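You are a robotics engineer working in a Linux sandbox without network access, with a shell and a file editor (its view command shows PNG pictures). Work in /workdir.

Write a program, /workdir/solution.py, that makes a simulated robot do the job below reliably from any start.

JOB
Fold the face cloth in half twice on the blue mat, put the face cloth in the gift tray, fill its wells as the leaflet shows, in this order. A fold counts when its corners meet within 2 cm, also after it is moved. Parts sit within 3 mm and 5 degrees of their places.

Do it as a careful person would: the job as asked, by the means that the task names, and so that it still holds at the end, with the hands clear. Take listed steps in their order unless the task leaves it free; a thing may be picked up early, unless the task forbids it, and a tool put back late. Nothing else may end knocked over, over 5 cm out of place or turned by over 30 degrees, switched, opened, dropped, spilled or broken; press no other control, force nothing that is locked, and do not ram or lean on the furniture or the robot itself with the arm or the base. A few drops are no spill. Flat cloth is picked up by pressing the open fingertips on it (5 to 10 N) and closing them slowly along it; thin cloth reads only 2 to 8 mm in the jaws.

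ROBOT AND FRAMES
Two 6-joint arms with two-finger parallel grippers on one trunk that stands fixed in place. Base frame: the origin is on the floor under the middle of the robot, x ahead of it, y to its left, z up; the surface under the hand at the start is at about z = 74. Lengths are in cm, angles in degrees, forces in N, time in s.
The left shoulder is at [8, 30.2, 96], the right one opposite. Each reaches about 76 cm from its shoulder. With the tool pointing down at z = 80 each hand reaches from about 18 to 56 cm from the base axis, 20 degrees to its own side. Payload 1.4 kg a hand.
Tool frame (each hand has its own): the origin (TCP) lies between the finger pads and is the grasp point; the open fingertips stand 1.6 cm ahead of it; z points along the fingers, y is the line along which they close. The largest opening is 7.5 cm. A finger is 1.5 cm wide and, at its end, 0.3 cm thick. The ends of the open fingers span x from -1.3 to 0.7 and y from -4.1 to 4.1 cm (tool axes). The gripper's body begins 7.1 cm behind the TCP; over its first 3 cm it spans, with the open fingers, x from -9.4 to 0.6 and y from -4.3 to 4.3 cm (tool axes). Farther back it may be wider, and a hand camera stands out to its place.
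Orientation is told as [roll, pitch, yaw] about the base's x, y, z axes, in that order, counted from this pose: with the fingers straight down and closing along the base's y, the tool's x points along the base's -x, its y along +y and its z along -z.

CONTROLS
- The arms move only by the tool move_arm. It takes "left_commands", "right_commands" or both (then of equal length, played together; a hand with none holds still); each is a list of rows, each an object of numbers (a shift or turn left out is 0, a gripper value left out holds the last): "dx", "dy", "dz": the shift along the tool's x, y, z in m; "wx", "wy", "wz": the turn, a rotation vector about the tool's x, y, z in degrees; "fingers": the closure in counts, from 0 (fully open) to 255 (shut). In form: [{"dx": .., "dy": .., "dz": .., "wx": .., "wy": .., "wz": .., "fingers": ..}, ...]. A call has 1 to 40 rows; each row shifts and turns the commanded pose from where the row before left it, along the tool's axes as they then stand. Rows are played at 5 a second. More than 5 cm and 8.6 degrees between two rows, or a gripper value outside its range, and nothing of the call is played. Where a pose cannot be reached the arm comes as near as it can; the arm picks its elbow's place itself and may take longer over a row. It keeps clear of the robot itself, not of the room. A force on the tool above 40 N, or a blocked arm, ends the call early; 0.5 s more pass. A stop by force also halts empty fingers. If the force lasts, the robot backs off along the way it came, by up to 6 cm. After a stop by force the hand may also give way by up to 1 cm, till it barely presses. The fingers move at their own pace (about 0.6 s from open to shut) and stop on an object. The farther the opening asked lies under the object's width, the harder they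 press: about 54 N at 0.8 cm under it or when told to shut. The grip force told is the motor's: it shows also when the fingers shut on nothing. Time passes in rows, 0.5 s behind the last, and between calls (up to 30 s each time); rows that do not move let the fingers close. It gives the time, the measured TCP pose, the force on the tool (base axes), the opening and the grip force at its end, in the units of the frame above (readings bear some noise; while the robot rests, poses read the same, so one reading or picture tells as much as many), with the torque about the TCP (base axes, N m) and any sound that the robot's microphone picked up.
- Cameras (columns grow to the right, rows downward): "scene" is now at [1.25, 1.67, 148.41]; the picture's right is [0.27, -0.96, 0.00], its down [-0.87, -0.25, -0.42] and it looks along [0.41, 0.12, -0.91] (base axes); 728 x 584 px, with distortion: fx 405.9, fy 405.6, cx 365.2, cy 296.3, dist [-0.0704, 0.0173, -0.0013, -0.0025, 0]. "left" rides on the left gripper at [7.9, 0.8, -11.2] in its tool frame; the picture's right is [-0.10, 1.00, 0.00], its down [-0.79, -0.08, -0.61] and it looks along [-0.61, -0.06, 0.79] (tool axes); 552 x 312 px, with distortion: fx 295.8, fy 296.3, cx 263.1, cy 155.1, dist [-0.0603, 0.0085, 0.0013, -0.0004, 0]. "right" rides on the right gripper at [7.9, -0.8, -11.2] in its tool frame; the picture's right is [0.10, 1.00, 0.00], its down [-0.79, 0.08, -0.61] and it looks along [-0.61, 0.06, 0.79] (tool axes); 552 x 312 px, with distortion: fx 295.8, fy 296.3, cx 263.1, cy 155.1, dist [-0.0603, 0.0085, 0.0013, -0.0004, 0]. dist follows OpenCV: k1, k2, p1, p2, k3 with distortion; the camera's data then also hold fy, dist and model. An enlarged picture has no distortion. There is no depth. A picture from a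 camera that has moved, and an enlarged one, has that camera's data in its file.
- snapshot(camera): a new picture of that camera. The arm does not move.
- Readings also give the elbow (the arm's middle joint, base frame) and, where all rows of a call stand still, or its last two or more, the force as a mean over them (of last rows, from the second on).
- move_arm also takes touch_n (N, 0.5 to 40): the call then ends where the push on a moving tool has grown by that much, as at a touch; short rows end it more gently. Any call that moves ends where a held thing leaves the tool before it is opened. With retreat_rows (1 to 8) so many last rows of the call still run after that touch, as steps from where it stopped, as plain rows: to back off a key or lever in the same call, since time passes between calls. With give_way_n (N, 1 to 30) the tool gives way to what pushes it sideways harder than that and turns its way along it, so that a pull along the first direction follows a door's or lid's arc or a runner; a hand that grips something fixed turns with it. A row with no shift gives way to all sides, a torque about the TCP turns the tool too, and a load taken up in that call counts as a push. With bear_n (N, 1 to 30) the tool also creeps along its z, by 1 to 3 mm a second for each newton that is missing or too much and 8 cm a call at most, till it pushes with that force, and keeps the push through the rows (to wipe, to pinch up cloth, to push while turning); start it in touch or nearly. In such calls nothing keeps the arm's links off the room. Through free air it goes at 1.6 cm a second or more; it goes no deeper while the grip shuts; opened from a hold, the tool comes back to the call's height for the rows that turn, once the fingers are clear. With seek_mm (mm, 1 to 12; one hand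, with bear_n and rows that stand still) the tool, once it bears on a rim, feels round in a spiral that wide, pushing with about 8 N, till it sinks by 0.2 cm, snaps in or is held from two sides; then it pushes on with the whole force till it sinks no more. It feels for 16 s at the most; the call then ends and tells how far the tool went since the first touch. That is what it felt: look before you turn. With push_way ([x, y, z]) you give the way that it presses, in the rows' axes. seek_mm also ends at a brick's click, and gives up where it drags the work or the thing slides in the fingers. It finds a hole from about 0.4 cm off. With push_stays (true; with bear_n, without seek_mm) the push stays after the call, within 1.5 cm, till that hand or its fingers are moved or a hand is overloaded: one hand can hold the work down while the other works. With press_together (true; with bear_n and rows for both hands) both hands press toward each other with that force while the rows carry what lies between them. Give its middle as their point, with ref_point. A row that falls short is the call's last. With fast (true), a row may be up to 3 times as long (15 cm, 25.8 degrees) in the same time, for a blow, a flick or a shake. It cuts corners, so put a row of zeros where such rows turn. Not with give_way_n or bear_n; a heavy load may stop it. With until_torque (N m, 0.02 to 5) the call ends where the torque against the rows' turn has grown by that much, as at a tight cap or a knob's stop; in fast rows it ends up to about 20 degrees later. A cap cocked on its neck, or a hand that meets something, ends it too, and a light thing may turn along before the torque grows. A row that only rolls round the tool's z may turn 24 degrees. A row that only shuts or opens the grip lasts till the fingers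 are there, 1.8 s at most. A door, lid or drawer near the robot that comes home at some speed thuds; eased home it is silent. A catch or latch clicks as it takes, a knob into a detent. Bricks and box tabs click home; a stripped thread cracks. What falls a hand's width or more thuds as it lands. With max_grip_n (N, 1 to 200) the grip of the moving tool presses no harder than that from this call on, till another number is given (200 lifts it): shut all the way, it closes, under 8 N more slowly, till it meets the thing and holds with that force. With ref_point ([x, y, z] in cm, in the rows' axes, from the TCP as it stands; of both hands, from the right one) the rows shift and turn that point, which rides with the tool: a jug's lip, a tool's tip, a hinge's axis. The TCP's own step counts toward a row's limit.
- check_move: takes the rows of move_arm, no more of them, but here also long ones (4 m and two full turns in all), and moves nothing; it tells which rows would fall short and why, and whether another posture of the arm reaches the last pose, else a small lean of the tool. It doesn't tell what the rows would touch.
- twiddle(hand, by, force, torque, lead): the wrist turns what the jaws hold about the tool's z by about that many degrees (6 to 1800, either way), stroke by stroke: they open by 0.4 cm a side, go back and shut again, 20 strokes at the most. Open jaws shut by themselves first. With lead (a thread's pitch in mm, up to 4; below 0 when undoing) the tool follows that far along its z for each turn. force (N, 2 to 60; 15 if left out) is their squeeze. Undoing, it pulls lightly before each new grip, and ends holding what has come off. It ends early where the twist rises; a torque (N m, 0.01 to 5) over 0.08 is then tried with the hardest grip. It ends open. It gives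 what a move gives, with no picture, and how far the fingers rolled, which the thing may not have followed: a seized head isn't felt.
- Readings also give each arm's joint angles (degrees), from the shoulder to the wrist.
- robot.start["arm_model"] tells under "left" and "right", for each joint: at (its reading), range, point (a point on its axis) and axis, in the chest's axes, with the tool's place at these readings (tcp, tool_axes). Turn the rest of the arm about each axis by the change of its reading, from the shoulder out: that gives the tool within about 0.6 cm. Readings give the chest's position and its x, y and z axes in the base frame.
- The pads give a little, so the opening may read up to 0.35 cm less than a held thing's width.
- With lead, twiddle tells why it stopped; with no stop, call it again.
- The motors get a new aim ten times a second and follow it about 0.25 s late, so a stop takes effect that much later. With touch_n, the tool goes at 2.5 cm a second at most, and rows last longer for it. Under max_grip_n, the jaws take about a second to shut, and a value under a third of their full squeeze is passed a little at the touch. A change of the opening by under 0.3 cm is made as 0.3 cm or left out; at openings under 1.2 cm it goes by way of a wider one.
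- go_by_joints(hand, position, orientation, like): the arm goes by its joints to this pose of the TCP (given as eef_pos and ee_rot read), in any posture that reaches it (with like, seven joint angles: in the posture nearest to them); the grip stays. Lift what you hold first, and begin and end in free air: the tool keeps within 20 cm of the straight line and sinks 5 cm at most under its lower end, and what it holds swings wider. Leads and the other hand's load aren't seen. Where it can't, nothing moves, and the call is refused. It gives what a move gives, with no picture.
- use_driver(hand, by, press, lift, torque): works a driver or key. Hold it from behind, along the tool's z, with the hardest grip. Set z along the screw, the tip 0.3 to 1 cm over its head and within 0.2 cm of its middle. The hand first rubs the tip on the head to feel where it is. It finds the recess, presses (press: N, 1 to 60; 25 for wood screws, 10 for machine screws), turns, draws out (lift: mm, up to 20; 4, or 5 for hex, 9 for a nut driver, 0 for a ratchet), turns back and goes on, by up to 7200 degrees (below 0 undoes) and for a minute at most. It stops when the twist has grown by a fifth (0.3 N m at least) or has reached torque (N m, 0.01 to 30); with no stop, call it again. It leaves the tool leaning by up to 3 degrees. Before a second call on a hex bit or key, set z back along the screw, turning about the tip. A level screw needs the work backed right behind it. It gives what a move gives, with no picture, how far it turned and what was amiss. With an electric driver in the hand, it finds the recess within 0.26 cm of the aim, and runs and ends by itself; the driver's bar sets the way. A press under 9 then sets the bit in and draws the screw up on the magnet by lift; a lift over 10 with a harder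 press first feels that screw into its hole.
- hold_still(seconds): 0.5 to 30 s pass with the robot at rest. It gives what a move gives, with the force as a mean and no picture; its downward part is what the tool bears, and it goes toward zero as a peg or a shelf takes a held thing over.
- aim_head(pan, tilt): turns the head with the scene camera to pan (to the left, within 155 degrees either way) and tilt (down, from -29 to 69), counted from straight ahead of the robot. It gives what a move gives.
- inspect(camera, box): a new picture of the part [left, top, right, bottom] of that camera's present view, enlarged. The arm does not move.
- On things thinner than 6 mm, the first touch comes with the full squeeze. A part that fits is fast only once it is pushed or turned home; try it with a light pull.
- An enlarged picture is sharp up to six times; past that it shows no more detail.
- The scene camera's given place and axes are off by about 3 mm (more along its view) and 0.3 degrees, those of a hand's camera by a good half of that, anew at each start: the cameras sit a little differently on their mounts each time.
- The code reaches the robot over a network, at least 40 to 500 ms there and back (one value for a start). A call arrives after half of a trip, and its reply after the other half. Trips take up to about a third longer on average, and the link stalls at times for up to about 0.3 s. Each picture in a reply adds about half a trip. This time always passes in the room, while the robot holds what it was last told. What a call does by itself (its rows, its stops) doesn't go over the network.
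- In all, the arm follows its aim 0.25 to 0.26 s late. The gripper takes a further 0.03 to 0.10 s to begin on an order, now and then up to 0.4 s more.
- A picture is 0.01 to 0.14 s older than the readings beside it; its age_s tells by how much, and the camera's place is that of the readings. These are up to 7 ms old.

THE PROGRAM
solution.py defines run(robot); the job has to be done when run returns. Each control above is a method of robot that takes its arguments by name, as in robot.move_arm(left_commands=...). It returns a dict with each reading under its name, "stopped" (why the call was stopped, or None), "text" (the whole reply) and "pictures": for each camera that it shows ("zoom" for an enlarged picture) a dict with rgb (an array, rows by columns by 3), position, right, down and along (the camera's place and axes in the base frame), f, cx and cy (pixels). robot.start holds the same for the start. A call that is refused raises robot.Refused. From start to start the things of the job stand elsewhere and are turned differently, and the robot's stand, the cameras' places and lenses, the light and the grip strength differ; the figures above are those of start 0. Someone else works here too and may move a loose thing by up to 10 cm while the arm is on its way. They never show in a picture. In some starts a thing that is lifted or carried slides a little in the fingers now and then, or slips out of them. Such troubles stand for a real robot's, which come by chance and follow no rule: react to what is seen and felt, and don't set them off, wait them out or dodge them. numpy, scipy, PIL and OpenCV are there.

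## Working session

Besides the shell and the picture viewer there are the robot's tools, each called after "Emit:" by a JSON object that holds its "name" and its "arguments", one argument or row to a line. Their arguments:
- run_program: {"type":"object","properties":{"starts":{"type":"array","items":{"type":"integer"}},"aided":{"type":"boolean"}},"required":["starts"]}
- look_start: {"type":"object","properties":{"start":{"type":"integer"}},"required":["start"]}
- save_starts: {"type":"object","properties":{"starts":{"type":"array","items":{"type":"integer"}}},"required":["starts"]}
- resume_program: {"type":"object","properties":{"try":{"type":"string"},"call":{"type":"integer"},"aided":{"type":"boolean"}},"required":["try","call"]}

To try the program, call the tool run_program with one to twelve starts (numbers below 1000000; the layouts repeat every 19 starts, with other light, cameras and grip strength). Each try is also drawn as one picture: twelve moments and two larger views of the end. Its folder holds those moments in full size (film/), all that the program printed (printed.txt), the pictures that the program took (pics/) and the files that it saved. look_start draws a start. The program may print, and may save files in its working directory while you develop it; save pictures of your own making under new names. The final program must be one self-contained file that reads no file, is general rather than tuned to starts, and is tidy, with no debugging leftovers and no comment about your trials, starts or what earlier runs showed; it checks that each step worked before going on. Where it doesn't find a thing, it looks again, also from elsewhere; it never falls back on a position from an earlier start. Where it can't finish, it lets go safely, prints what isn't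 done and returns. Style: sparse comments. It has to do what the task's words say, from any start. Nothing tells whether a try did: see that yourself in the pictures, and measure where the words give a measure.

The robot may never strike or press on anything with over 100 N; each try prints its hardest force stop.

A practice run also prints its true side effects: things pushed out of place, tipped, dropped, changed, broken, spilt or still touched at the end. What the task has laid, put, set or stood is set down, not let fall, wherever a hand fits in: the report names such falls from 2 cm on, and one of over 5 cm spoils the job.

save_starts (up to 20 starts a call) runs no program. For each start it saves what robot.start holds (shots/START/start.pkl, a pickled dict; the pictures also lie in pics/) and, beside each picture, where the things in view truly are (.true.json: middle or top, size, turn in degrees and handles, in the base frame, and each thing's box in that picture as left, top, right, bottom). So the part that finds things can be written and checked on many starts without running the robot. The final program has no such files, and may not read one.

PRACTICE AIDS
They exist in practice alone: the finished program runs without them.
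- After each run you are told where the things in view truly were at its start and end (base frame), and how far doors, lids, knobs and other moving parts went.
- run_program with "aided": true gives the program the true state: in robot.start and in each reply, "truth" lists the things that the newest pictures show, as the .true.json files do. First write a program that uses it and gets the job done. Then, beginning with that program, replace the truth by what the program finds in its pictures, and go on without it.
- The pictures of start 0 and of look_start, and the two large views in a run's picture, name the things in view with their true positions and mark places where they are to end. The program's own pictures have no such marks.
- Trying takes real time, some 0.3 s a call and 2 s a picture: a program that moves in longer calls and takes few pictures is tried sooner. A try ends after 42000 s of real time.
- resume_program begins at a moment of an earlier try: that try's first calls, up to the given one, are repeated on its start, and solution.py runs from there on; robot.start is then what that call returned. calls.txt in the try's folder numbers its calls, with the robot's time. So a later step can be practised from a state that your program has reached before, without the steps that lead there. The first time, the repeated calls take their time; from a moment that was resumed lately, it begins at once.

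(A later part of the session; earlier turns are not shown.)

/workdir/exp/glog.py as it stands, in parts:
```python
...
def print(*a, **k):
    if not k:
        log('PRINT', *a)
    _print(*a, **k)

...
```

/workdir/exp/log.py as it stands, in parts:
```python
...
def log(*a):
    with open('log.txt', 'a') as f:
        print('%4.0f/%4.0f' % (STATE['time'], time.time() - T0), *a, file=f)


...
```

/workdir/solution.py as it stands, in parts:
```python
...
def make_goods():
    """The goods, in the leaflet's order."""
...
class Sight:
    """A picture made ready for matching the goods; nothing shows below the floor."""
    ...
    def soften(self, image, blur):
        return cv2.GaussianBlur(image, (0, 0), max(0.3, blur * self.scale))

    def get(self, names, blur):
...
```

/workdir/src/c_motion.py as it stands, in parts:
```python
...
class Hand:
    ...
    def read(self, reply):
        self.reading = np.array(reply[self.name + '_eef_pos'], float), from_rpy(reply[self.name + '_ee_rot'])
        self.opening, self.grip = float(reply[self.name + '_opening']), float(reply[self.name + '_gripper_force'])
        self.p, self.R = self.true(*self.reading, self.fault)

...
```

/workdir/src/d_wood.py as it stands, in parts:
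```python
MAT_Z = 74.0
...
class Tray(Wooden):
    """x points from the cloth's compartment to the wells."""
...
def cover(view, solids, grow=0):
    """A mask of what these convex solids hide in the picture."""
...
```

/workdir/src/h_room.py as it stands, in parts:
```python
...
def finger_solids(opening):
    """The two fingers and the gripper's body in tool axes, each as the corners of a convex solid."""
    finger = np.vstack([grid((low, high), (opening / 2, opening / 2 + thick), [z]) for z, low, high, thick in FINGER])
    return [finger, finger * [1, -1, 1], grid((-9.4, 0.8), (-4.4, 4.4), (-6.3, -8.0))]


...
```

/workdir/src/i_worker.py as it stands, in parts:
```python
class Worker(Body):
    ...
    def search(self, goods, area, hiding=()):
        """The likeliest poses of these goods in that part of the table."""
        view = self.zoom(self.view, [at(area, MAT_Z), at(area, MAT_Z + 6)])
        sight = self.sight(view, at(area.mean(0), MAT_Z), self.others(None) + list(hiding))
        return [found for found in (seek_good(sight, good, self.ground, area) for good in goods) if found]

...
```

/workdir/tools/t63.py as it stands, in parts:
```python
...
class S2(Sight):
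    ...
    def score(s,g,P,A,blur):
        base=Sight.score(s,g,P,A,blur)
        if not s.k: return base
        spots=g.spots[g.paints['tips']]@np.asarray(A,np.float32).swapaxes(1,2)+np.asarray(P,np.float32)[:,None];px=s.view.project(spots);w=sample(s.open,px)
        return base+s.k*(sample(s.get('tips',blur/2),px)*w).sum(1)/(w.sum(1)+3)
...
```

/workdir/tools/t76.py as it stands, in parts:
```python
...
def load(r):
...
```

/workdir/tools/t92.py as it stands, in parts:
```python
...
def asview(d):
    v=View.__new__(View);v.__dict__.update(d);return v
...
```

```bash
cd /workdir && cat src/e_colour.py src/c_motion.py; cat tools/fake.py
```

```text
# Colours as log ratios to the mat's, with the range of their shading and the tolerance of their hue.
PALETTE = {
    'mat': ((0.0, 0.0, 0.0), (-0.7, 0.15), 0.06),
    'cream': ((0.74, 0.5, 0.24), (-0.75, 0.1), 0.06),
    'white': ((0.85, 0.66, 0.47), (-0.2, 0.3), 0.05),
    'wood': ((0.66, 0.3, -0.1), (-0.3, 0.15), 0.07),
    'brown': ((0.3, -0.12, -0.6), (-0.8, 0.2), 0.08),
    'amber': ((0.3, -0.7, -1.7), (-0.6, 0.3), 0.25),
    'cyan': ((0.2, 0.5, 0.5), (-0.9, 0.25), 0.09),
    'purple': ((0.55, 0.1, 0.35), (-1.0, 0.2), 0.1),
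    'black': ((-0.5, -0.66, -0.8), (-1.0, 0.3), 0.1),
}
COLOURS = list(PALETTE)


def mat_colour(view, area):
    """The colour of the bluest large part of that area of the picture."""
    px = cv2.blur(view.rgb, (5, 5))[area > 0].astype(float)
    blue = np.log((px[:, 2] + 10) / (px[:, 0] + 10))
    lo, hi = np.percentile(blue, (70, 92))
    return np.median(px[(blue >= lo) & (blue <= hi)], 0)


def exposed_like(view, mat):
    """The mat's colour at this picture's exposure."""
    px = cv2.blur(view.rgb, (5, 5))[::3, ::3].reshape(-1, 3).astype(float) + 1
    gain = px[:, 0] / mat[0]
    off = np.abs(np.log(px / np.minimum(gain[:, None] * mat + 1, 256))).max(1)
    same = (off < 0.07) & (px[:, 0] < 240) & (px[:, 0] > 30)
    return mat * np.percentile(gain[same], 60) if same.mean() > 0.02 else mat * 125 / mat[0]


def colour_shares(view, mat):
    """For each pixel, how likely each colour of the palette is."""
    levels = np.log(np.arange(48) * 255 / 47 + 8).astype(np.float32)
    table = np.stack(np.meshgrid(levels, levels, levels, indexing='ij'), -1).reshape(-1, 3)
    mat, likely = exposed_like(view, mat), []
    for ratio, (dark, light), tolerance in PALETTE.values():
        cost = np.inf
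        for shade in np.linspace(dark, light, 7):
            d = table - np.log(np.minimum(mat * np.exp(np.add(ratio, shade)), 255) + 8).astype(np.float32)
            level = d.mean(1)
            cost = np.minimum(cost, (((d - level[:, None]) ** 2).sum(1)) / tolerance ** 2 + (level / 0.15) ** 2)
        likely.append((1 + cost / 4) ** -3)
    likely = np.stack(likely, -1)
    likely /= 0.5 * (likely.max(1) + likely.sum(1))[:, None] + 0.004
    index = np.round(cv2.GaussianBlur(view.rgb, (0, 0), 0.8) * (47 / 255)).astype(int) @ [48 * 48, 48, 1]
    return dict(zip(COLOURS, np.moveaxis(likely[index], -1, 0).copy()))


class Mishap(Exception):
    """A step did not work."""


def persist(step, back_off, done, most):
    """Repeats a step until the work is done, and backs off after each mishap."""
    mishap = None
    for _ in range(most):
        try:
            if mishap:
                print('Trying again, as %s.' % mishap)
                back_off()
            mishap = None
            step()
        except Mishap as raised:
            mishap = raised
        if done():
            return
    raise mishap or Mishap('the tries ran out')


class Hand:
    """One arm. Its joints read with constant errors, which are learnt from its camera's pictures of the tray."""
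    # Joint offsets, turn and shift of the arm's base, turn and shift of the camera's mount.
    FAULT_SPREAD = np.array([0.6, 0.6, 0.7, 2.5, 2.5, 3.0] + [0.3] * 3 + [0.5] * 3 + [0.2] * 6)
    PLAY = np.array([0.25] * 3 + [0.1] * 3)

    def __init__(self, name, start):
        self.name, self.side = name, 1 if name == 'left' else -1
        self.kin = Kinematics(start['arm_model'][name], np.array(start['chest position'], float))
        self.fault, self.looks, self.load = np.zeros(18), [], None
        self.read(start)
        self.resync()
        self.width = self.opening

    def forget(self):
        self.fault, self.looks = np.zeros(18), []
        self.p, self.R = self.reading
        self.resync()

    def read(self, reply):
        self.reading = np.array(reply[self.name + '_eef_pos'], float), from_rpy(reply[self.name + '_ee_rot'])
        self.opening, self.grip = float(reply[self.name + '_opening']), float(reply[self.name + '_gripper_force'])
        self.p, self.R = self.true(*self.reading, self.fault)

    def resync(self):
        self.order, self.aim = self.reading, (self.p, self.R)

    def true(self, p, R, fault):
        """Where the tool truly is when it is read at this pose."""
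        _, points, axes = self.kin.chain(p, R)
        spins = [axis * offset for axis, offset in zip(axes, fault)]
        for point, spin in zip(points[::-1] + [at((40, 0), MAT_Z)], spins[::-1] + [fault[6:9]]):
            Q = from_rotvec(spin)
            p, R = point + apply(Q, p - point), Q @ R
        return p + fault[9:12], R

    def told(self, p, R, rounds=4):
        """The pose to ask for, to get the tool truly to this one."""
        q, Q = p, R
        for _ in range(rounds):
            a, A = self.true(q, Q, self.fault)
            q, Q = q + p - a, R @ A.swapaxes(-1, -2) @ Q
        return q, Q

    def margin(self, p, R):
        return self.kin.margin(*self.told(p, R, 1))

    def camera(self, mount, reading, fault):
        p, R = self.true(*reading, fault)
        return p + R @ (mount[0] + fault[15:]), R @ from_rotvec(fault[12:15]) @ mount[1]

    def learn(self, view, covariance):
        """Takes in a picture whose camera has been put in its true place."""
        def misses(fault):
            found = [fault / self.FAULT_SPREAD]
            for view, weight in self.looks:
                p, R = self.camera(view.mount, view.reading, fault)
                found.append(weight @ np.r_[to_rotvec(R @ view.R.T), p - view.pos])
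            return np.concatenate(found)
        self.looks.append((view, np.linalg.cholesky(np.linalg.inv(covariance + np.diag(self.PLAY ** 2))).T))
        self.fault = least_squares(misses, self.fault, loss='soft_l1', f_scale=2, diff_step=1e-4, max_nfev=8).x
        self.p, self.R = self.true(*self.reading, self.fault)
        self.aim = self.true(*self.order, self.fault)

    def rows_to(self, order, count, width):
        (start, axes), rows = self.order, []
        whole = to_rotvec(axes.T @ order[1])
        for share in np.arange(1, count + 1) / count:
            p, R = self.order
            q, Q = self.kin.within_reach(start + (order[0] - start) * share, axes @ from_rotvec(whole * share))
            shift, spin = R.T @ (q - p), to_rotvec(R.T @ Q)
            shift, spin = (v * min(1, most / (np.linalg.norm(v) + 1e-9)) for v, most in ((shift, 4.95), (spin, 8.5)))
            rows.append(dict(zip(('dx', 'dy', 'dz', 'wx', 'wy', 'wz'), np.r_[(shift / 100).round(5), spin.round(2)].tolist())))
            if width != self.width:
                rows[-1]['fingers'] = counts(self.width + (width - self.width) * share)
            self.order = p + R @ shift, R @ from_rotvec(spin)
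        self.width = width
        return rows


def counts(width):
    return int(round(255 * (1 - np.clip(width, 0, 7.5) / 7.5)))


class Body:
    """The robot's calls, in true poses."""

    def __init__(self, robot):
        self.robot = robot
        self.hands = self.left, self.right = Hand('left', robot.start), Hand('right', robot.start)

    def note(self, reply):
        for hand in self.hands:
            if hand.name + '_eef_pos' in reply:
                hand.read(reply)
        return reply

    def play(self, rows, may_stop=False, **options):
        for first in range(0, max(map(len, rows.values())), 40):
            commands = {hand.name + '_commands': some[first:first + 40] for hand, some in rows.items()}
            try:
                reply = self.note(self.robot.move_arm(**commands, **options))
            except self.robot.Refused as refusal:
                reply = {'stopped': 'a move was refused: %s' % refusal}
            stop = reply['stopped'] or next((key for key in reply if 'out of reach' in key), None)
            if stop or 'bear_n' in options:
                for hand in rows:
                    hand.resync()
            if stop and not may_stop:
                raise Mishap(stop)
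            if stop:
                return stop

    def move(self, paths, step=4.3, spin=7.5, **options):
        """Straight lines through {hand: [(place, axes), ...]}, the hands in step; a third entry is the opening."""
        rows = {hand: [] for hand in paths}
        for goals in zip(*paths.values()):
            orders = [hand.told(np.asarray(goal[0], float), goal[1]) for hand, goal in zip(paths, goals)]
            count = max(max(dist(p, hand.order[0]) / step, np.linalg.norm(to_rotvec(hand.order[1].T @ R)) / spin)
                        for hand, (p, R) in zip(paths, orders))
            for hand, goal, order in zip(paths, goals, orders):
                rows[hand] += hand.rows_to(order, max(1, int(np.ceil(count))), goal[2] if len(goal) > 2 else hand.width)
                hand.aim = np.asarray(goal[0], float), goal[1]
        return self.play(rows, **options)

    def go(self, hand, p, R=None, **options):
        return self.move({hand: [(p, hand.aim[1] if R is None else R)]}, **options)

    def stay(self, hand, count, **options):
        return self.play({hand: [{'dx': 0.0}] * count}, **options)

    def hold_still(self, seconds):
        self.note(self.robot.hold_still(seconds=seconds))

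    def jaws(self, hands, width, **options):
        for hand in hands:
            hand.width = width
        return self.play({hand: [{'fingers': counts(width)}] for hand in hands}, **options)

    def settle(self, hands, within=0.12, rounds=3):
        """Makes up for what the soft joints leave the tools short of their aims."""
        aims = {hand: [hand.aim] for hand in hands}
        for _ in range(rounds):
            if all(dist(hand.p, hand.aim[0]) < within for hand in hands):
                break
            for hand in hands:
                hand.resync()
            self.move(aims)

    def snap(self, hand=None):
        camera = hand.name if hand else 'scene'
        view = View(self.note(self.robot.snapshot(camera=camera))['pictures'][camera])
        if hand:
            p, R = view.reading = hand.reading
            view.mount = R.T @ (view.pos - p), R.T @ view.R
            view.pos, view.R = hand.camera(view.mount, view.reading, hand.fault)
        return view

    def zoom(self, view, points, pad=6):
        px = view.project(np.reshape(points, (-1, 3)))
        lo = np.clip(px.min(0) - pad, 0, [view.w - 20, view.h - 20])
        hi = np.clip(px.max(0) + pad, lo + 19, [view.w - 1, view.h - 1])
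        box = [int(lo[0]), int(lo[1]), int(hi[0]), int(hi[1])]
        return View(self.note(self.robot.inspect(camera='scene', box=box))['pictures']['zoom'])
"""Offline stand-in: a Worker filled from a saved survey, with no robot behind it."""
import sys; sys.path.insert(0,'/workdir/tools')
exec(open('/workdir/tools/t9.py').read().split("if __name__")[0])
load('b_kin','c_motion','g_clothsee','h_room','i_worker','j_cloth','k_pack')
class Robot:
    class Refused(Exception): pass
    def __init__(s,n): s.start=pickle.load(open(f'/workdir/shots/{n}/start.pkl','rb'));s.rows=0;s.calls=0
    def aim_head(s,**k): pass
    def move_arm(s,left_commands=None,right_commands=None,**k):
        s.calls+=1;s.rows+=len(left_commands or right_commands);out={'stopped':None}
        for r in (left_commands or [])+(right_commands or []):
            assert np.linalg.norm([r.get(k,0) for k in('dx','dy','dz')])<.05 and np.linalg.norm([r.get(k,0) for k in('wx','wy','wz')])<8.6,r
        for h in s.w.hands: out.update({h.name+'_eef_pos':h.order[0],h.name+'_ee_rot':to_rpy(h.order[1]),h.name+'_gripper_force':20,h.name+'_opening':max(h.width,.4)})
        return out
def worker(n):
    d=pickle.load(open(f'/workdir/data/survey{n}.pkl','rb'));r=Robot(n);w=r.w=Worker(r);w.d=d
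    w.snap=lambda h=None:asview(d['scene'],View);w.park();w.find_mat()
    w.note_tray(Tray(d['wood'][0]));w.board=Board(d['wood'][1]);w.room.put('board',[w.board.box()]);w.ground=Ground(w.board,w.tray,False)
    F=pickle.load(open('/workdir/data/found%d.pkl'%n,'rb'))
    for g in w.goods: w.place(Found(g,*F[g.name][:3]))
    w.zoom=lambda *a:asview(d['face cloth'],View)
    return w
def states(run):
    out={}
    with open(f'/workdir/runs/{run}/state.pkl','rb') as f:
        while True:
            try: out.update(pickle.load(f))
            except EOFError: return out
def hand_view(run,path):
    """a run's hand picture with its calibrated camera, and the hand"""
    name='left' if 'left' in path else 'right';start=Robot(0).start;h=Hand(name,start);v0=View(start['pictures'][name]);p,R=h.reading
    mount=R.T@(v0.pos-p),R.T@v0.R;v=View(pic(path));R=v.R@mount[1].T;p=v.pos-R@mount[0]
    h.fault=np.array(next(iter(states(run).values()))[0][name=='right']);v.pos,v.R=h.camera(mount,(p,R),h.fault);h.p,h.R=h.true(p,R,h.fault)
    return v,h
def run_mat(run):
    v=View(pic(timed_pics(run)[0][1]));return mat_colour(v,cover(v,[at(rectangle((18,35),(42,20)),MAT_Z)]))
```

```bash
cd /workdir && python3 - <<'E'
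import glob,cv2,numpy as np,pickle
ims=[]
for run in ('047_start453','047_start455','047_start454','047_start460'):
    fs=sorted(glob.glob('runs/%s/g*_seat_brush.png'%run))
    f=fs[0]
    d=pickle.load(open(f.replace('_brush.png','.pkl'),'rb'))
    im=d['view']['rgb'][...,::-1]
    a=cv2.resize(im,(380,300),interpolation=cv2.INTER_CUBIC);b=cv2.resize(cv2.imread(f),(380,300),interpolation=cv2.INTER_CUBIC)
    ims.append(np.vstack([a,b]));print(f,im.shape,d['mat'])
cv2.imwrite('/tmp/a.png',np.hstack(ims))
E
```

```text
runs/047_start453/g034_seat_brush.png (270, 338, 3) [117. 153. 181.]
runs/047_start455/g041_seat_brush.png (361, 453, 3) [127. 152. 171.]
runs/047_start454/g034_seat_brush.png (281, 352, 3) [125. 148. 174.]
runs/047_start460/g037_seat_brush.png (299, 375, 3) [133. 169. 208.]
```

View /tmp/a.png

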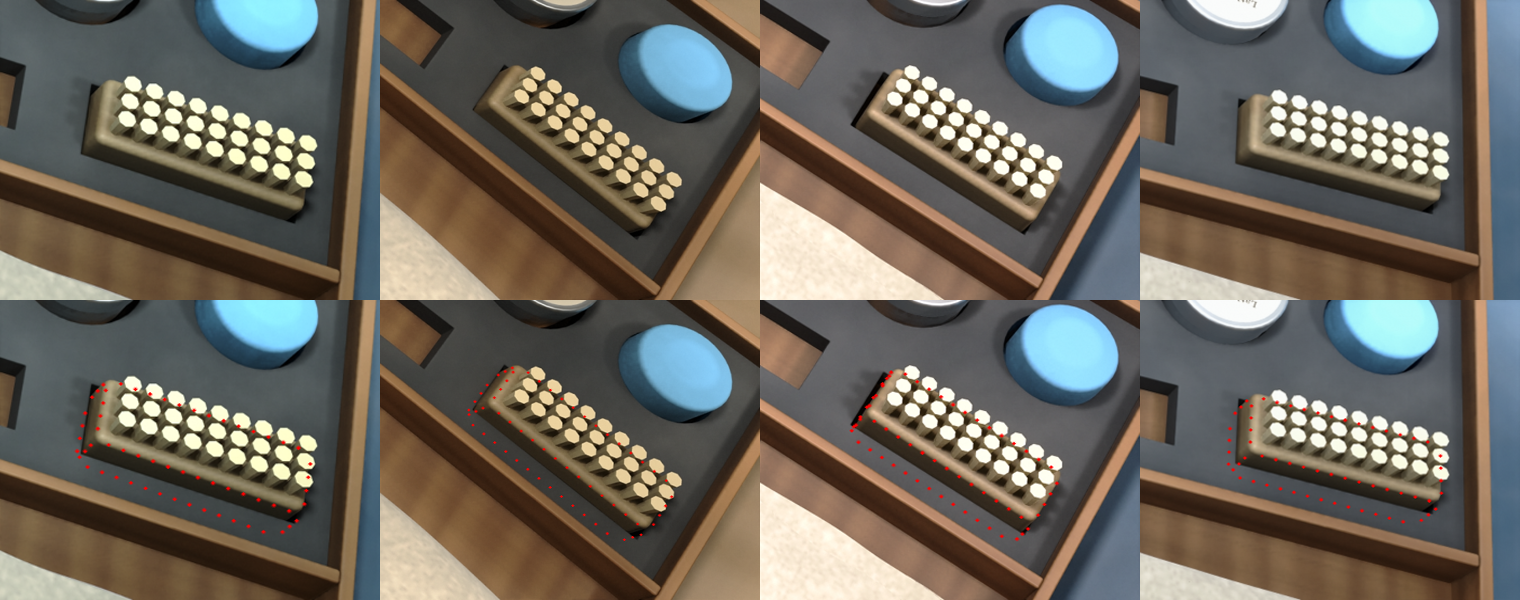

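```bash
cd /workdir && cat > tools/t138.py <<'E'
"""brush scores with other colour gates on the tips"""
exec(open('/workdir/tools/fake.py').read())
import glob
from multiprocessing import Pool
G={g.name:g for g in make_goods()}
def regate(s,gate):
    grey=s.maps['grey'];dots=s.soften(grey,0.14)-s.soften(grey,0.3)
    dots/=np.maximum(ndi.maximum_filter(dots,1+2*int(0.25*s.scale)),0.06)
    for k in [k for k in s.maps if isinstance(k,tuple) and k[0]=='tips']: del s.maps[k]
    s.maps['tips']=(dots*abs(dots)).clip(-0.5)*gate
def one(f):
    d=pickle.load(open(f,'rb'))
    if d['name']!='brush': return
    v=asview(d['view'],View);g=G['brush'];p,R=d['seen']
    seat='seat' in f
    hidden=None if seat else cover(v,[s@d['R'].T+d['p'] for s in finger_solids(d['o'])],4)
    s=Sight(v,d['mat'],p,hidden,MAT_Z+Tray.FOAM) if seat else Sight(v,d['mat'],p,hidden,faint=0.1)
    out=[]
    for gate in (np.minimum(1,s.get('white cream',0)+.3),np.minimum(1,s.get('white cream wood',0)+.5),1.0):
        regate(s,gate);out.append(s.score(g,p[None],R[None],0.05)[0])
    return f[14:],R[2,2],out
fs=sorted(sum((glob.glob('/workdir/data/r%s_*/g*%s.pkl'%(r,sys.argv[1])) for r in sys.argv[2:]),[]))
with Pool(2) as P: out=[o for o in P.map(one,fs) if o]
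np.set_printoptions(precision=2,suppress=True,floatmode='fixed',sign=' ')
out=[o for o in out if o[1]>0.5]
out.sort(key=lambda o:o[2][0])
for o in out[:22]: print(o[0],'%.1f'%o[1],np.array(o[2]))
print(len(out),np.percentile([o[2] for o in out],[10,50,90],axis=0))
E
python3 tools/t138.py seat 046 047; python3 tools/t138.py pick 046 047
```

```text
r047_455/g041_seat.pkl 1.0 [ 1.03  1.54  1.54]
r047_453/g045_seat.pkl 1.0 [ 1.16  1.42  1.42]
r047_453/g056_seat.pkl 1.0 [ 1.19  1.44  1.44]
r047_453/g034_seat.pkl 1.0 [ 1.22  1.47  1.47]
r047_453/g074_seat.pkl 1.0 [ 1.25  1.46  1.46]
r047_453/g090_seat.pkl 1.0 [ 1.26  1.46  1.46]
r046_441/g037_seat.pkl 1.0 [ 1.47  1.47  1.47]
r046_441/g053_seat.pkl 1.0 [ 1.47  1.47  1.47]
r047_460/g053_seat.pkl 1.0 [ 1.52  1.52  1.52]
r047_460/g037_seat.pkl 1.0 [ 1.53  1.53  1.53]
r046_445/g057_seat.pkl 1.0 [ 1.53  1.53  1.53]
r047_451/g040_seat.pkl 1.0 [ 1.55  1.55  1.55]
r047_450/g043_seat.pkl 1.0 [ 1.56  1.56  1.56]
r046_448/g035_seat.pkl 1.0 [ 1.56  1.56  1.56]
r046_448/g051_seat.pkl 1.0 [ 1.56  1.56  1.56]
r047_450/g062_seat.pkl 1.0 [ 1.57  1.57  1.57]
r047_451/g062_seat.pkl 1.0 [ 1.57  1.57  1.57]
r046_445/g038_seat.pkl 1.0 [ 1.58  1.58  1.58]
r046_444/g052_seat.pkl 1.0 [ 1.59  1.59  1.59]
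r046_437/g055_seat.pkl 1.0 [ 1.60  1.60  1.60]
r047_463/g053_seat.pkl 1.0 [ 1.60  1.60  1.60]
r046_437/g039_seat.pkl 1.0 [ 1.61  1.61  1.61]
46 [[ 1.26  1.47  1.47]
 [ 1.61  1.61  1.61]
 [ 1.69  1.69  1.69]]
r046_448/g028_pick.pkl 1.0 [ 0.31  0.31  0.31]
r047_467/g041_pick.pkl 1.0 [ 0.49  0.55  0.58]
r047_467/g029_pick.pkl 1.0 [ 0.51  0.55  0.56]
r047_467/g039_pick.pkl 1.0 [ 0.51  0.58  0.60]
r047_467/g035_pick.pkl 1.0 [ 0.52  0.58  0.60]
r047_467/g033_pick.pkl 1.0 [ 0.53  0.59  0.61]
r047_467/g031_pick.pkl 1.0 [ 0.54  0.60  0.61]
r046_448/g030_pick.pkl 1.0 [ 0.56  0.60  0.61]
r047_453/g061_pick.pkl 1.0 [ 0.59  0.97  0.97]
r047_453/g062_pick.pkl 1.0 [ 0.64  0.97  0.99]
r047_452/g026_pick.pkl 1.0 [ 0.65  0.73  0.82]
r047_462/g032_pick.pkl 1.0 [ 0.67  0.88  1.23]
r047_467/g028_pick.pkl 1.0 [ 0.68  0.86  0.86]
r046_441/g029_pick.pkl 1.0 [ 0.69  0.83  1.12]
r047_467/g034_pick.pkl 1.0 [ 0.69  0.84  0.84]
r047_467/g030_pick.pkl 1.0 [ 0.69  0.86  0.87]
r047_462/g031_pick.pkl 1.0 [ 0.70  1.01  1.25]
r047_467/g038_pick.pkl 1.0 [ 0.71  0.88  0.89]
r046_442/g029_pick.pkl 1.0 [ 0.71  0.70  0.67]
r047_449/g029_pick.pkl 1.0 [ 0.71  0.76  0.86]
r047_467/g032_pick.pkl 1.0 [ 0.72  0.94  0.94]
r047_455/g032_pick.pkl 1.0 [ 0.72  0.71  0.68]
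103 [[ 0.65  0.74  0.82]
 [ 0.93  1.26  1.31]
 [ 1.30  1.48  1.50]]
```

```bash
cd /workdir && grep -n "PLAN\|pick\|PRINT" data/r047_467/log.txt | sed -n '1,200p' | grep -A4 "PLAN brush" | cut -c1-190 | head -70
```

```text
287: 479/2303 PLAN brush [45.1 32.9 75.7] tilt 0 s1.55 [44.8 32.7 75.7] t0 y145.0 -> left yaw 324 lean 40 w2.6 fit 0.8 None
290: 495/2332     pick d[-6 -3 -3] r[-1  0  1] s0.68 [44.8 32.7 75.7] t0 y145.0
293: 498/2341     pick d[-1  1  2] r[0 2 1] s0.50 [44.8 32.7 75.7] t0 y145.0
294: 498/2341 PRINT Trying again, as the brush is not where it was.
301: 509/2391 PLAN brush [45.1 32.9 75.7] tilt 0 s1.56 [44.8 32.7 75.7] t0 y145.0 -> left yaw 324 lean 40 w2.6 fit 0.8 None
304: 525/2424     pick d[-7 -2 -2] r[-1  0  0] s0.69 [44.8 32.7 75.7] t0 y145.0
306: 527/2430     pick d[ 0 -1  1] r[0 3 1] s0.53 [44.8 32.7 75.7] t0 y145.0
307: 527/2431 PRINT Trying again, as the brush is not where it was.
314: 537/2482 PLAN brush [45.1 32.9 75.7] tilt 0 s1.55 [44.8 32.7 75.7] t0 y145.0 -> left yaw 324 lean 40 w2.6 fit 0.8 None
317: 554/2506     pick d[-8 -1 -2] r[-1  0  0] s0.72 [44.8 32.7 75.7] t0 y145.0
320: 557/2514     pick d[ 0 -2  0] r[1 2 0] s0.52 [44.8 32.7 75.7] t0 y145.0
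321: 557/2514 PRINT Trying again, as the brush is not where it was.
328: 567/2588 PLAN brush [45.1 32.9 75.7] tilt 0 s1.55 [44.8 32.7 75.7] t0 y145.0 -> left yaw 324 lean 40 w2.6 fit 0.8 None
331: 592/2613     pick d[-6 -4 -2] r[-1 -1  0] s0.69 [44.8 32.7 75.7] t0 y145.0
334: 595/2620     pick d[0 0 1] r[1 2 0] s0.51 [44.8 32.7 75.7] t0 y145.0
335: 595/2620 PRINT Trying again, as the brush is not where it was.
342: 605/2702 PLAN brush [ 38.1 -11.9  78.1] tilt 89 s0.96 [44.8 32.7 75.7] t0 y145.0 -> left yaw 267 lean 35 w3.5 fit 0.5 [41.5  9.  77.6]
345: 640/2737     pick d[-21 -18  -8] r[ 9  2 -6] s0.86 [44.8 32.7 75.7] t0 y145.0
348: 643/2743     pick d[-8 -5 -9] r[-4 -3  2] s0.92 [44.8 32.7 75.7] t0 y145.0
349: 643/2743 PRINT Trying again, as the brush is not where it was.
356: 656/2880 PLAN brush [45.1 32.9 75.7] tilt 0 s1.56 [44.8 32.7 75.7] t0 y145.0 -> left yaw 324 lean 40 w2.6 fit 0.8 None
359: 703/2913     pick d[-7 -2 -2] r[-1  0  1] s0.70 [44.8 32.7 75.7] t0 y145.0
362: 706/2922     pick d[ 1 -2  1] r[1 1 0] s0.51 [44.8 32.7 75.7] t0 y145.0
363: 706/2922 PRINT Trying again, as the brush is not where it was.
370: 716/3086 PLAN brush [45.1 32.9 75.7] tilt 0 s1.56 [44.8 32.7 75.7] t0 y145.0 -> left yaw 324 lean 40 w2.6 fit 0.8 None
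373: 765/3119     pick d[-7 -2 -2] r[0 0 0] s0.74 [44.8 32.7 75.7] t0 y145.0
376: 768/3128     pick d[ 0 -1  2] r[0 1 0] s0.49 [44.8 32.7 75.7] t0 y145.0
377: 768/3128 PRINT Trying again, as the brush is not where it was.
384: 779/3312 PLAN brush [ 37.7 -21.3  78.2] tilt 86 s0.91 [44.8 32.7 75.7] t0 y145.0 -> right yaw 88 lean 35 w3.5 fit 0.4 [41.5  6.  77.6]
387: 831/3353     pick d[-21 -40 -13] r[-6 -2  4] s0.97 [44.8 32.7 75.7] t0 y145.0
388: 831/3353 PRINT Trying again, as the brush is not where it was.
395: 838/3487 PRINT Trying again, as the brush is out of reach.
399: 838/3612 PRINT Trying again, as the brush is not to be seen.
--
411: 838/3988 PLAN brush [21.9 -8.8 79. ] tilt 180 s0.87 [44.8 32.7 75.7] t0 y145.0 -> right yaw -4 lean -40 w2.6 fit 0.7 [32.5  9.  77.6]
414:1008/4014     pick d[ 20 -11  19] r[-3 -7 -4] s1.01 [44.8 32.7 75.7] t0 y145.0
415:1008/4014 PRINT Trying again, as the brush is not where it was.
422:1015/4121 PRINT Stopped, as the brush is not to be seen. Not done: brush into its well, soap into its well.
```

```bash
cd /workdir && python3 - <<'E'
import glob,cv2,numpy as np,pickle
fs=['runs/047_start467/g028_pick_brush.png','runs/047_start467/g029_pick_brush.png','runs/046_start448/g027_pick_brush.png','runs/046_start448/g028_pick_brush.png','runs/047_start452/g026_pick_brush.png','runs/046_start442/g029_pick_brush.png']
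ims=[cv2.imread(f) for f in fs]
cv2.imwrite('/tmp/a.png',np.vstack([np.hstack(ims[i:i+2]) for i in (0,2,4)]))
E
grep -n "PLAN\|pick\|PRINT" data/r046_448/log.txt | grep -A4 "PLAN brush" | cut -c1-190 | head -20
```

```text
300: 479/1807 PLAN brush [44.7 32.1 75.7] tilt 0 s1.52 [44.8 32.7 75.7] t0 y145.0 -> left yaw 324 lean 40 w2.6 fit 0.8 None
303: 496/1829     pick d[ -3 -28  33] r[7 6 1] s0.24 [43.5 27.2 75.7] t0 y145.0
304: 496/1829 PRINT Trying again, as the brush is not where it was.
311: 506/1863 PLAN brush [43.4 26.7 75.7] tilt 0 s1.51 [43.5 27.2 75.7] t0 y145.0 -> left yaw 324 lean 40 w2.6 fit 0.8 None
314: 523/1884     pick d[-3  3 -1] r[ 0 -1 -1] s0.80 [43.5 27.2 75.7] t0 y145.0
317: 526/1891     pick d[-2  0  1] r[1 0 1] s0.56 [43.5 27.2 75.7] t0 y145.0
382: 598/2104 PLAN soap [44.2 56.6 77.2] tilt 0 s1.10 [44.4 57.4 77.2] t0 y151.0 -> left yaw 331 lean 20 w2.4 fit 0.9 None
385: 612/2125     pick d[-4  7 -1] r[0 0 1] s1.06 [44.4 57.4 77.2] t0 y151.0[ WARN:0@0.022] global loadsave.cpp:275 findDecoder imread_('runs/046_start448/g027_pick_brush.png'): can't open/read file: check file path/integrity
Traceback (most recent call last):
  File "<stdin>", line 4, in <module>
ValueError: all the input arrays must have same number of dimensions, but the array at index 0 has 1 dimension(s) and the array at index 1 has 3 dimension(s)
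```

View /tmp/a.png

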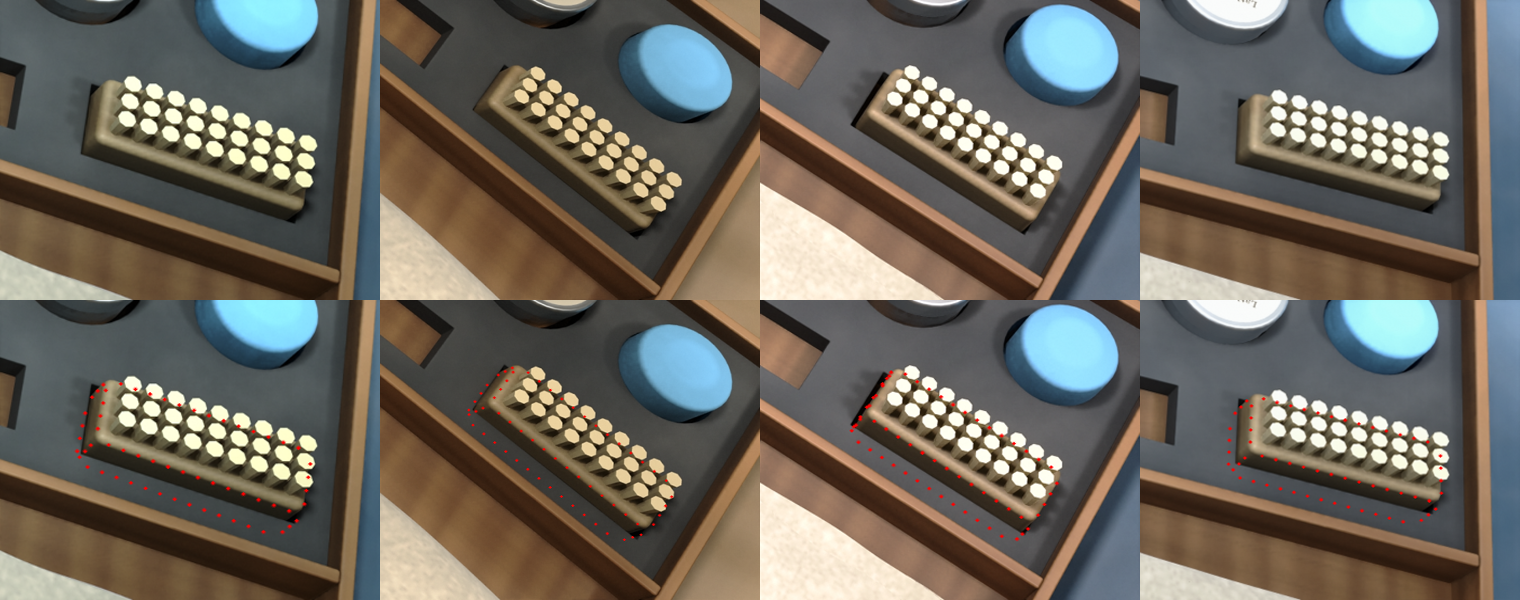

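```bash
cd /workdir && python3 - <<'E'
import glob,cv2,numpy as np,pickle
fs=['runs/047_start467/g028_pick_brush.png','runs/047_start467/g029_pick_brush.png','runs/046_start448/g029_pick_brush.png','runs/046_start448/g030_pick_brush.png','runs/047_start452/g026_pick_brush.png','runs/046_start442/g029_pick_brush.png']
ims=[cv2.imread(f) for f in fs]
cv2.imwrite('/tmp/a.png',np.vstack([np.hstack(ims[i:i+2]) for i in (0,2,4)]))
E
```

```text
(no output)
```

View /tmp/a.png

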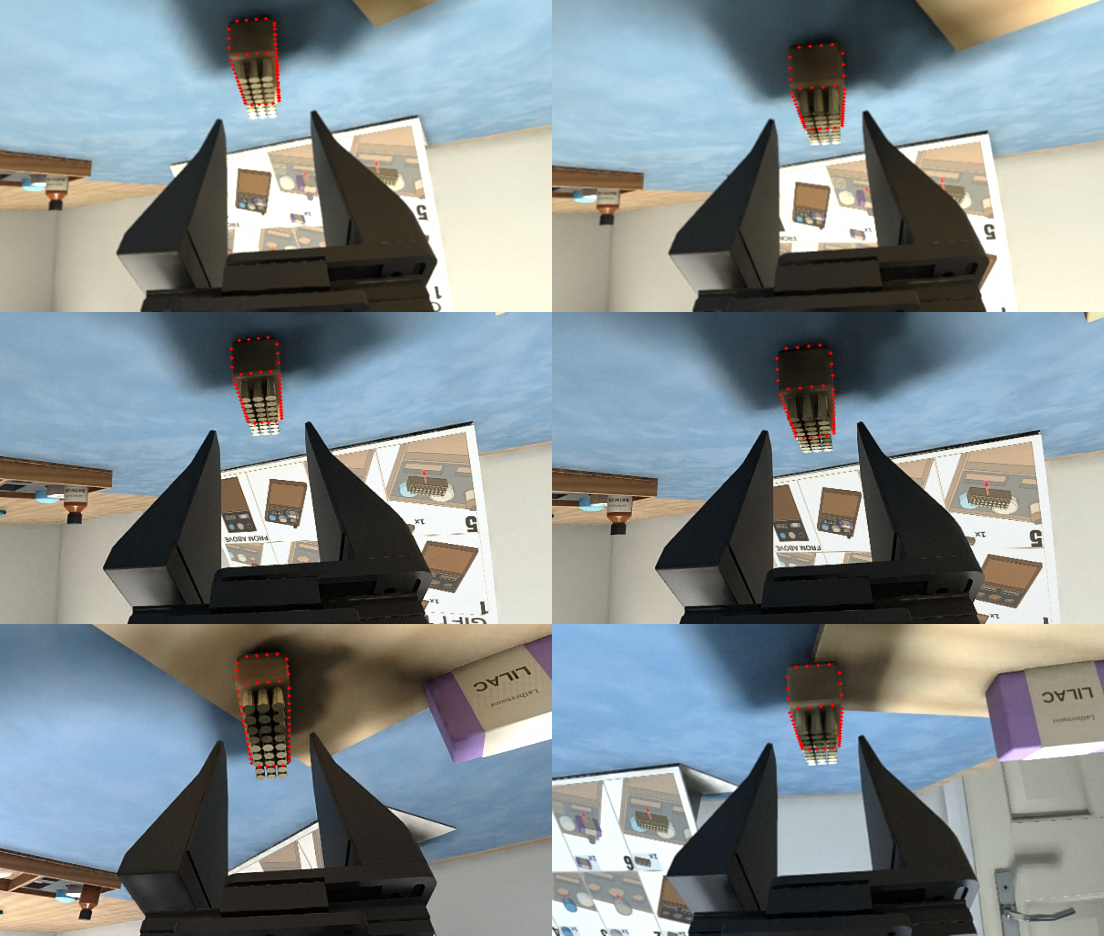

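```bash
cd /workdir && python3 - <<'E'
import glob,re,numpy as np
rows=[]
for f in sorted(glob.glob('data/r0[34]*/log.txt')):
    name=None;k=0
    for l in open(f):
        m=re.search(r'PLAN (\w+) \[([^\]]*)\]',l)
        if m: name=m[1];p=np.array(m[2].split(),float);k=0
        m=re.search(r'pick d\[([^\]]*)\] r\[[^\]]*\] s([-\d.]+) \[([^\]]*)\]',l)
        if m:
            d=np.array(m[1].split(),float)/10;t=np.array(m[3].split(),float);k+=1
            p=p+d
            rows.append((f[5:13],name,k,float(m[2]),np.linalg.norm(d),np.linalg.norm(p-t),'old' in l))
bad=[r for r in rows if r[5]>1.8]
print(len(rows))
for r in bad: print('BAD %s %s look%d s%.2f shift %.1f off %.1f %s'%r)
for r in sorted([r for r in rows if r[5]<=1.8],key=lambda r:r[3])[:25]: print('ok  %s %s look%d s%.2f shift %.1f off %.1f %s'%r)
print('largest shifts');
for r in sorted([r for r in rows if r[5]<=1.8 and r[2]==2],key=lambda r:-r[4])[:6]: print('ok  %s %s look%d s%.2f shift %.1f off %.1f %s'%r)
E
```

```text
787
BAD r031_147 bottle look1 s1.03 shift 1.7 off 1.8 False
BAD r038_278 fizzer look1 s1.02 shift 1.5 off 1.9 False
BAD r038_278 fizzer look1 s1.21 shift 1.4 off 2.0 False
BAD r038_278 fizzer look2 s1.21 shift 0.2 off 2.1 False
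BAD r038_278 soap look1 s1.13 shift 1.4 off 1.9 False
BAD r038_279 tin look1 s0.14 shift 3.3 off 10.0 False
BAD r038_283 fizzer look1 s1.16 shift 2.2 off 2.7 False
BAD r038_283 fizzer look1 s1.11 shift 2.6 off 2.8 False
BAD r038_283 fizzer look1 s1.16 shift 2.2 off 2.6 False
BAD r038_283 fizzer look1 s1.14 shift 1.7 off 2.3 False
BAD r038_283 fizzer look1 s1.13 shift 2.4 off 2.7 False
BAD r038_283 fizzer look1 s0.16 shift 3.1 off 88.3 False
BAD r038_283 fizzer look1 s0.15 shift 2.2 off 92.1 False
BAD r038_283 fizzer look1 s0.18 shift 4.3 off 86.6 False
BAD r038_283 fizzer look1 s0.14 shift 1.0 off 89.9 False
BAD r038_283 fizzer look1 s0.19 shift 0.2 off 92.9 False
BAD r038_283 fizzer look1 s0.07 shift 1.3 off 87.9 False
BAD r038_283 fizzer look1 s0.15 shift 0.5 off 90.7 False
BAD r038_283 fizzer look1 s0.19 shift 1.4 off 92.6 False
BAD r038_283 fizzer look1 s0.18 shift 2.9 off 91.1 False
BAD r039_291 fizzer look2 s0.86 shift 0.2 off 1.8 False
BAD r039_291 brush look1 s0.26 shift 1.9 off 2.6 False
BAD r039_291 brush look1 s0.48 shift 1.2 off 1.8 False
BAD r039_293 tin look1 s1.14 shift 1.0 off 2.0 False
BAD r039_293 tin look2 s0.98 shift 0.3 off 2.2 False
BAD r039_293 brush look1 s0.79 shift 1.0 off 2.0 False
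BAD r039_293 brush look2 s0.80 shift 0.1 off 2.0 False
BAD r039_302 tin look2 s1.07 shift 0.2 off 1.8 False
BAD r039_302 fizzer look1 s1.14 shift 1.7 off 2.6 False
BAD r039_302 fizzer look2 s1.13 shift 0.1 off 2.7 False
BAD r039_302 brush look1 s1.06 shift 1.3 off 1.9 False
BAD r039_302 brush look2 s0.90 shift 0.1 off 2.0 False
BAD r039_302 soap look1 s1.13 shift 1.5 off 2.1 False
BAD r039_302 soap look2 s1.09 shift 0.1 off 2.3 False
BAD r046_438 tin look1 s0.37 shift 1.6 off 6.0 False
BAD r046_440 tin look1 s0.37 shift 2.4 off 5.9 False
BAD r046_440 tin look1 s0.54 shift 1.5 off 46.9 False
BAD r046_440 tin look1 s0.21 shift 3.6 off 43.1 False
BAD r046_440 tin look1 s0.67 shift 3.5 off 50.9 False
BAD r046_443 bottle look1 s0.94 shift 2.0 off 2.1 False
BAD r046_443 bottle look2 s0.86 shift 0.5 off 2.1 False
BAD r046_443 soap look1 s0.98 shift 2.3 off 2.0 False
BAD r046_443 soap look2 s0.95 shift 0.1 off 2.2 False
BAD r046_445 tin look2 s1.04 shift 0.4 off 1.8 False
BAD r046_445 fizzer look1 s0.95 shift 7.4 off 2.0 False
BAD r046_445 brush look1 s1.05 shift 1.0 off 1.8 False
BAD r046_445 brush look2 s1.07 shift 0.0 off 1.8 False
BAD r046_445 soap look1 s1.09 shift 1.1 off 2.1 False
BAD r046_445 soap look2 s1.20 shift 0.1 off 2.1 False
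BAD r046_446 fizzer look1 s0.12 shift 3.5 off 5.8 False
BAD r046_447 fizzer look1 s0.16 shift 0.3 off 6.6 False
BAD r046_448 brush look1 s0.24 shift 4.3 off 4.0 False
BAD r047_454 fizzer look1 s1.12 shift 2.6 off 2.3 False
BAD r047_454 fizzer look2 s1.16 shift 0.0 off 2.3 False
BAD r047_454 soap look2 s0.98 shift 0.2 off 1.9 False
BAD r047_455 brush look1 s0.83 shift 6.3 off 74.7 False
BAD r047_455 brush look1 s0.66 shift 2.7 off 74.6 False
BAD r047_455 brush look2 s0.75 shift 0.5 off 74.9 False
BAD r047_455 brush look1 s0.81 shift 3.9 off 75.4 False
BAD r047_462 soap look1 s0.95 shift 1.9 off 2.1 False
BAD r047_462 soap look2 s0.83 shift 0.1 off 2.1 False
BAD r047_467 brush look1 s0.86 shift 2.9 off 47.3 False
BAD r047_467 brush look2 s0.92 shift 1.3 off 47.9 False
BAD r047_467 brush look1 s0.97 shift 4.7 off 58.7 False
BAD r047_467 brush look1 s1.01 shift 3.0 off 47.7 False
ok  r039_296 brush look2 s0.49 shift 0.6 off 0.5 False
ok  r047_467 brush look2 s0.49 shift 0.2 off 0.4 False
ok  r047_467 brush look2 s0.50 shift 0.2 off 0.4 False
ok  r047_467 brush look2 s0.51 shift 0.1 off 0.4 False
ok  r047_467 brush look2 s0.51 shift 0.2 off 0.4 False
ok  r039_291 brush look1 s0.52 shift 1.0 off 1.7 False
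ok  r039_298 soap look2 s0.52 shift 2.7 off 1.7 False
ok  r047_467 brush look2 s0.52 shift 0.2 off 0.5 False
ok  r047_467 brush look2 s0.53 shift 0.1 off 0.4 False
ok  r039_296 brush look2 s0.54 shift 0.1 off 0.4 False
ok  r046_448 brush look2 s0.56 shift 0.2 off 0.6 False
ok  r039_291 brush look2 s0.58 shift 0.2 off 1.4 False
ok  r039_296 brush look2 s0.58 shift 0.2 off 0.5 False
ok  r047_453 brush look1 s0.58 shift 0.5 off 0.7 False
ok  r039_291 brush look1 s0.59 shift 0.9 off 1.6 False
ok  r039_303 brush look2 s0.61 shift 0.4 off 0.5 False
ok  r039_303 tin look2 s0.62 shift 0.1 off 0.6 False
ok  r047_452 brush look2 s0.64 shift 0.0 off 0.4 False
ok  r047_453 brush look2 s0.64 shift 0.2 off 0.8 False
ok  r047_462 brush look2 s0.66 shift 0.2 off 1.6 False
ok  r039_300 brush look2 s0.67 shift 0.1 off 1.1 False
ok  r046_441 brush look2 s0.68 shift 0.2 off 0.6 False
ok  r047_455 tin look2 s0.68 shift 0.1 off 0.5 False
ok  r047_467 brush look1 s0.68 shift 0.7 off 0.4 False
ok  r039_296 brush look1 s0.69 shift 0.4 off 0.5 False
largest shifts
ok  r039_298 soap look2 s0.52 shift 2.7 off 1.7 False
ok  r046_437 tin look2 s1.02 shift 0.8 off 1.2 False
ok  r039_296 brush look2 s0.49 shift 0.6 off 0.5 False
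ok  r046_444 soap look2 s1.02 shift 0.5 off 0.7 False
ok  r038_266 fizzer look2 s1.07 shift 0.5 off 1.0 False
ok  r031_143 brush look2 s0.89 shift 0.5 off 1.3 False
```

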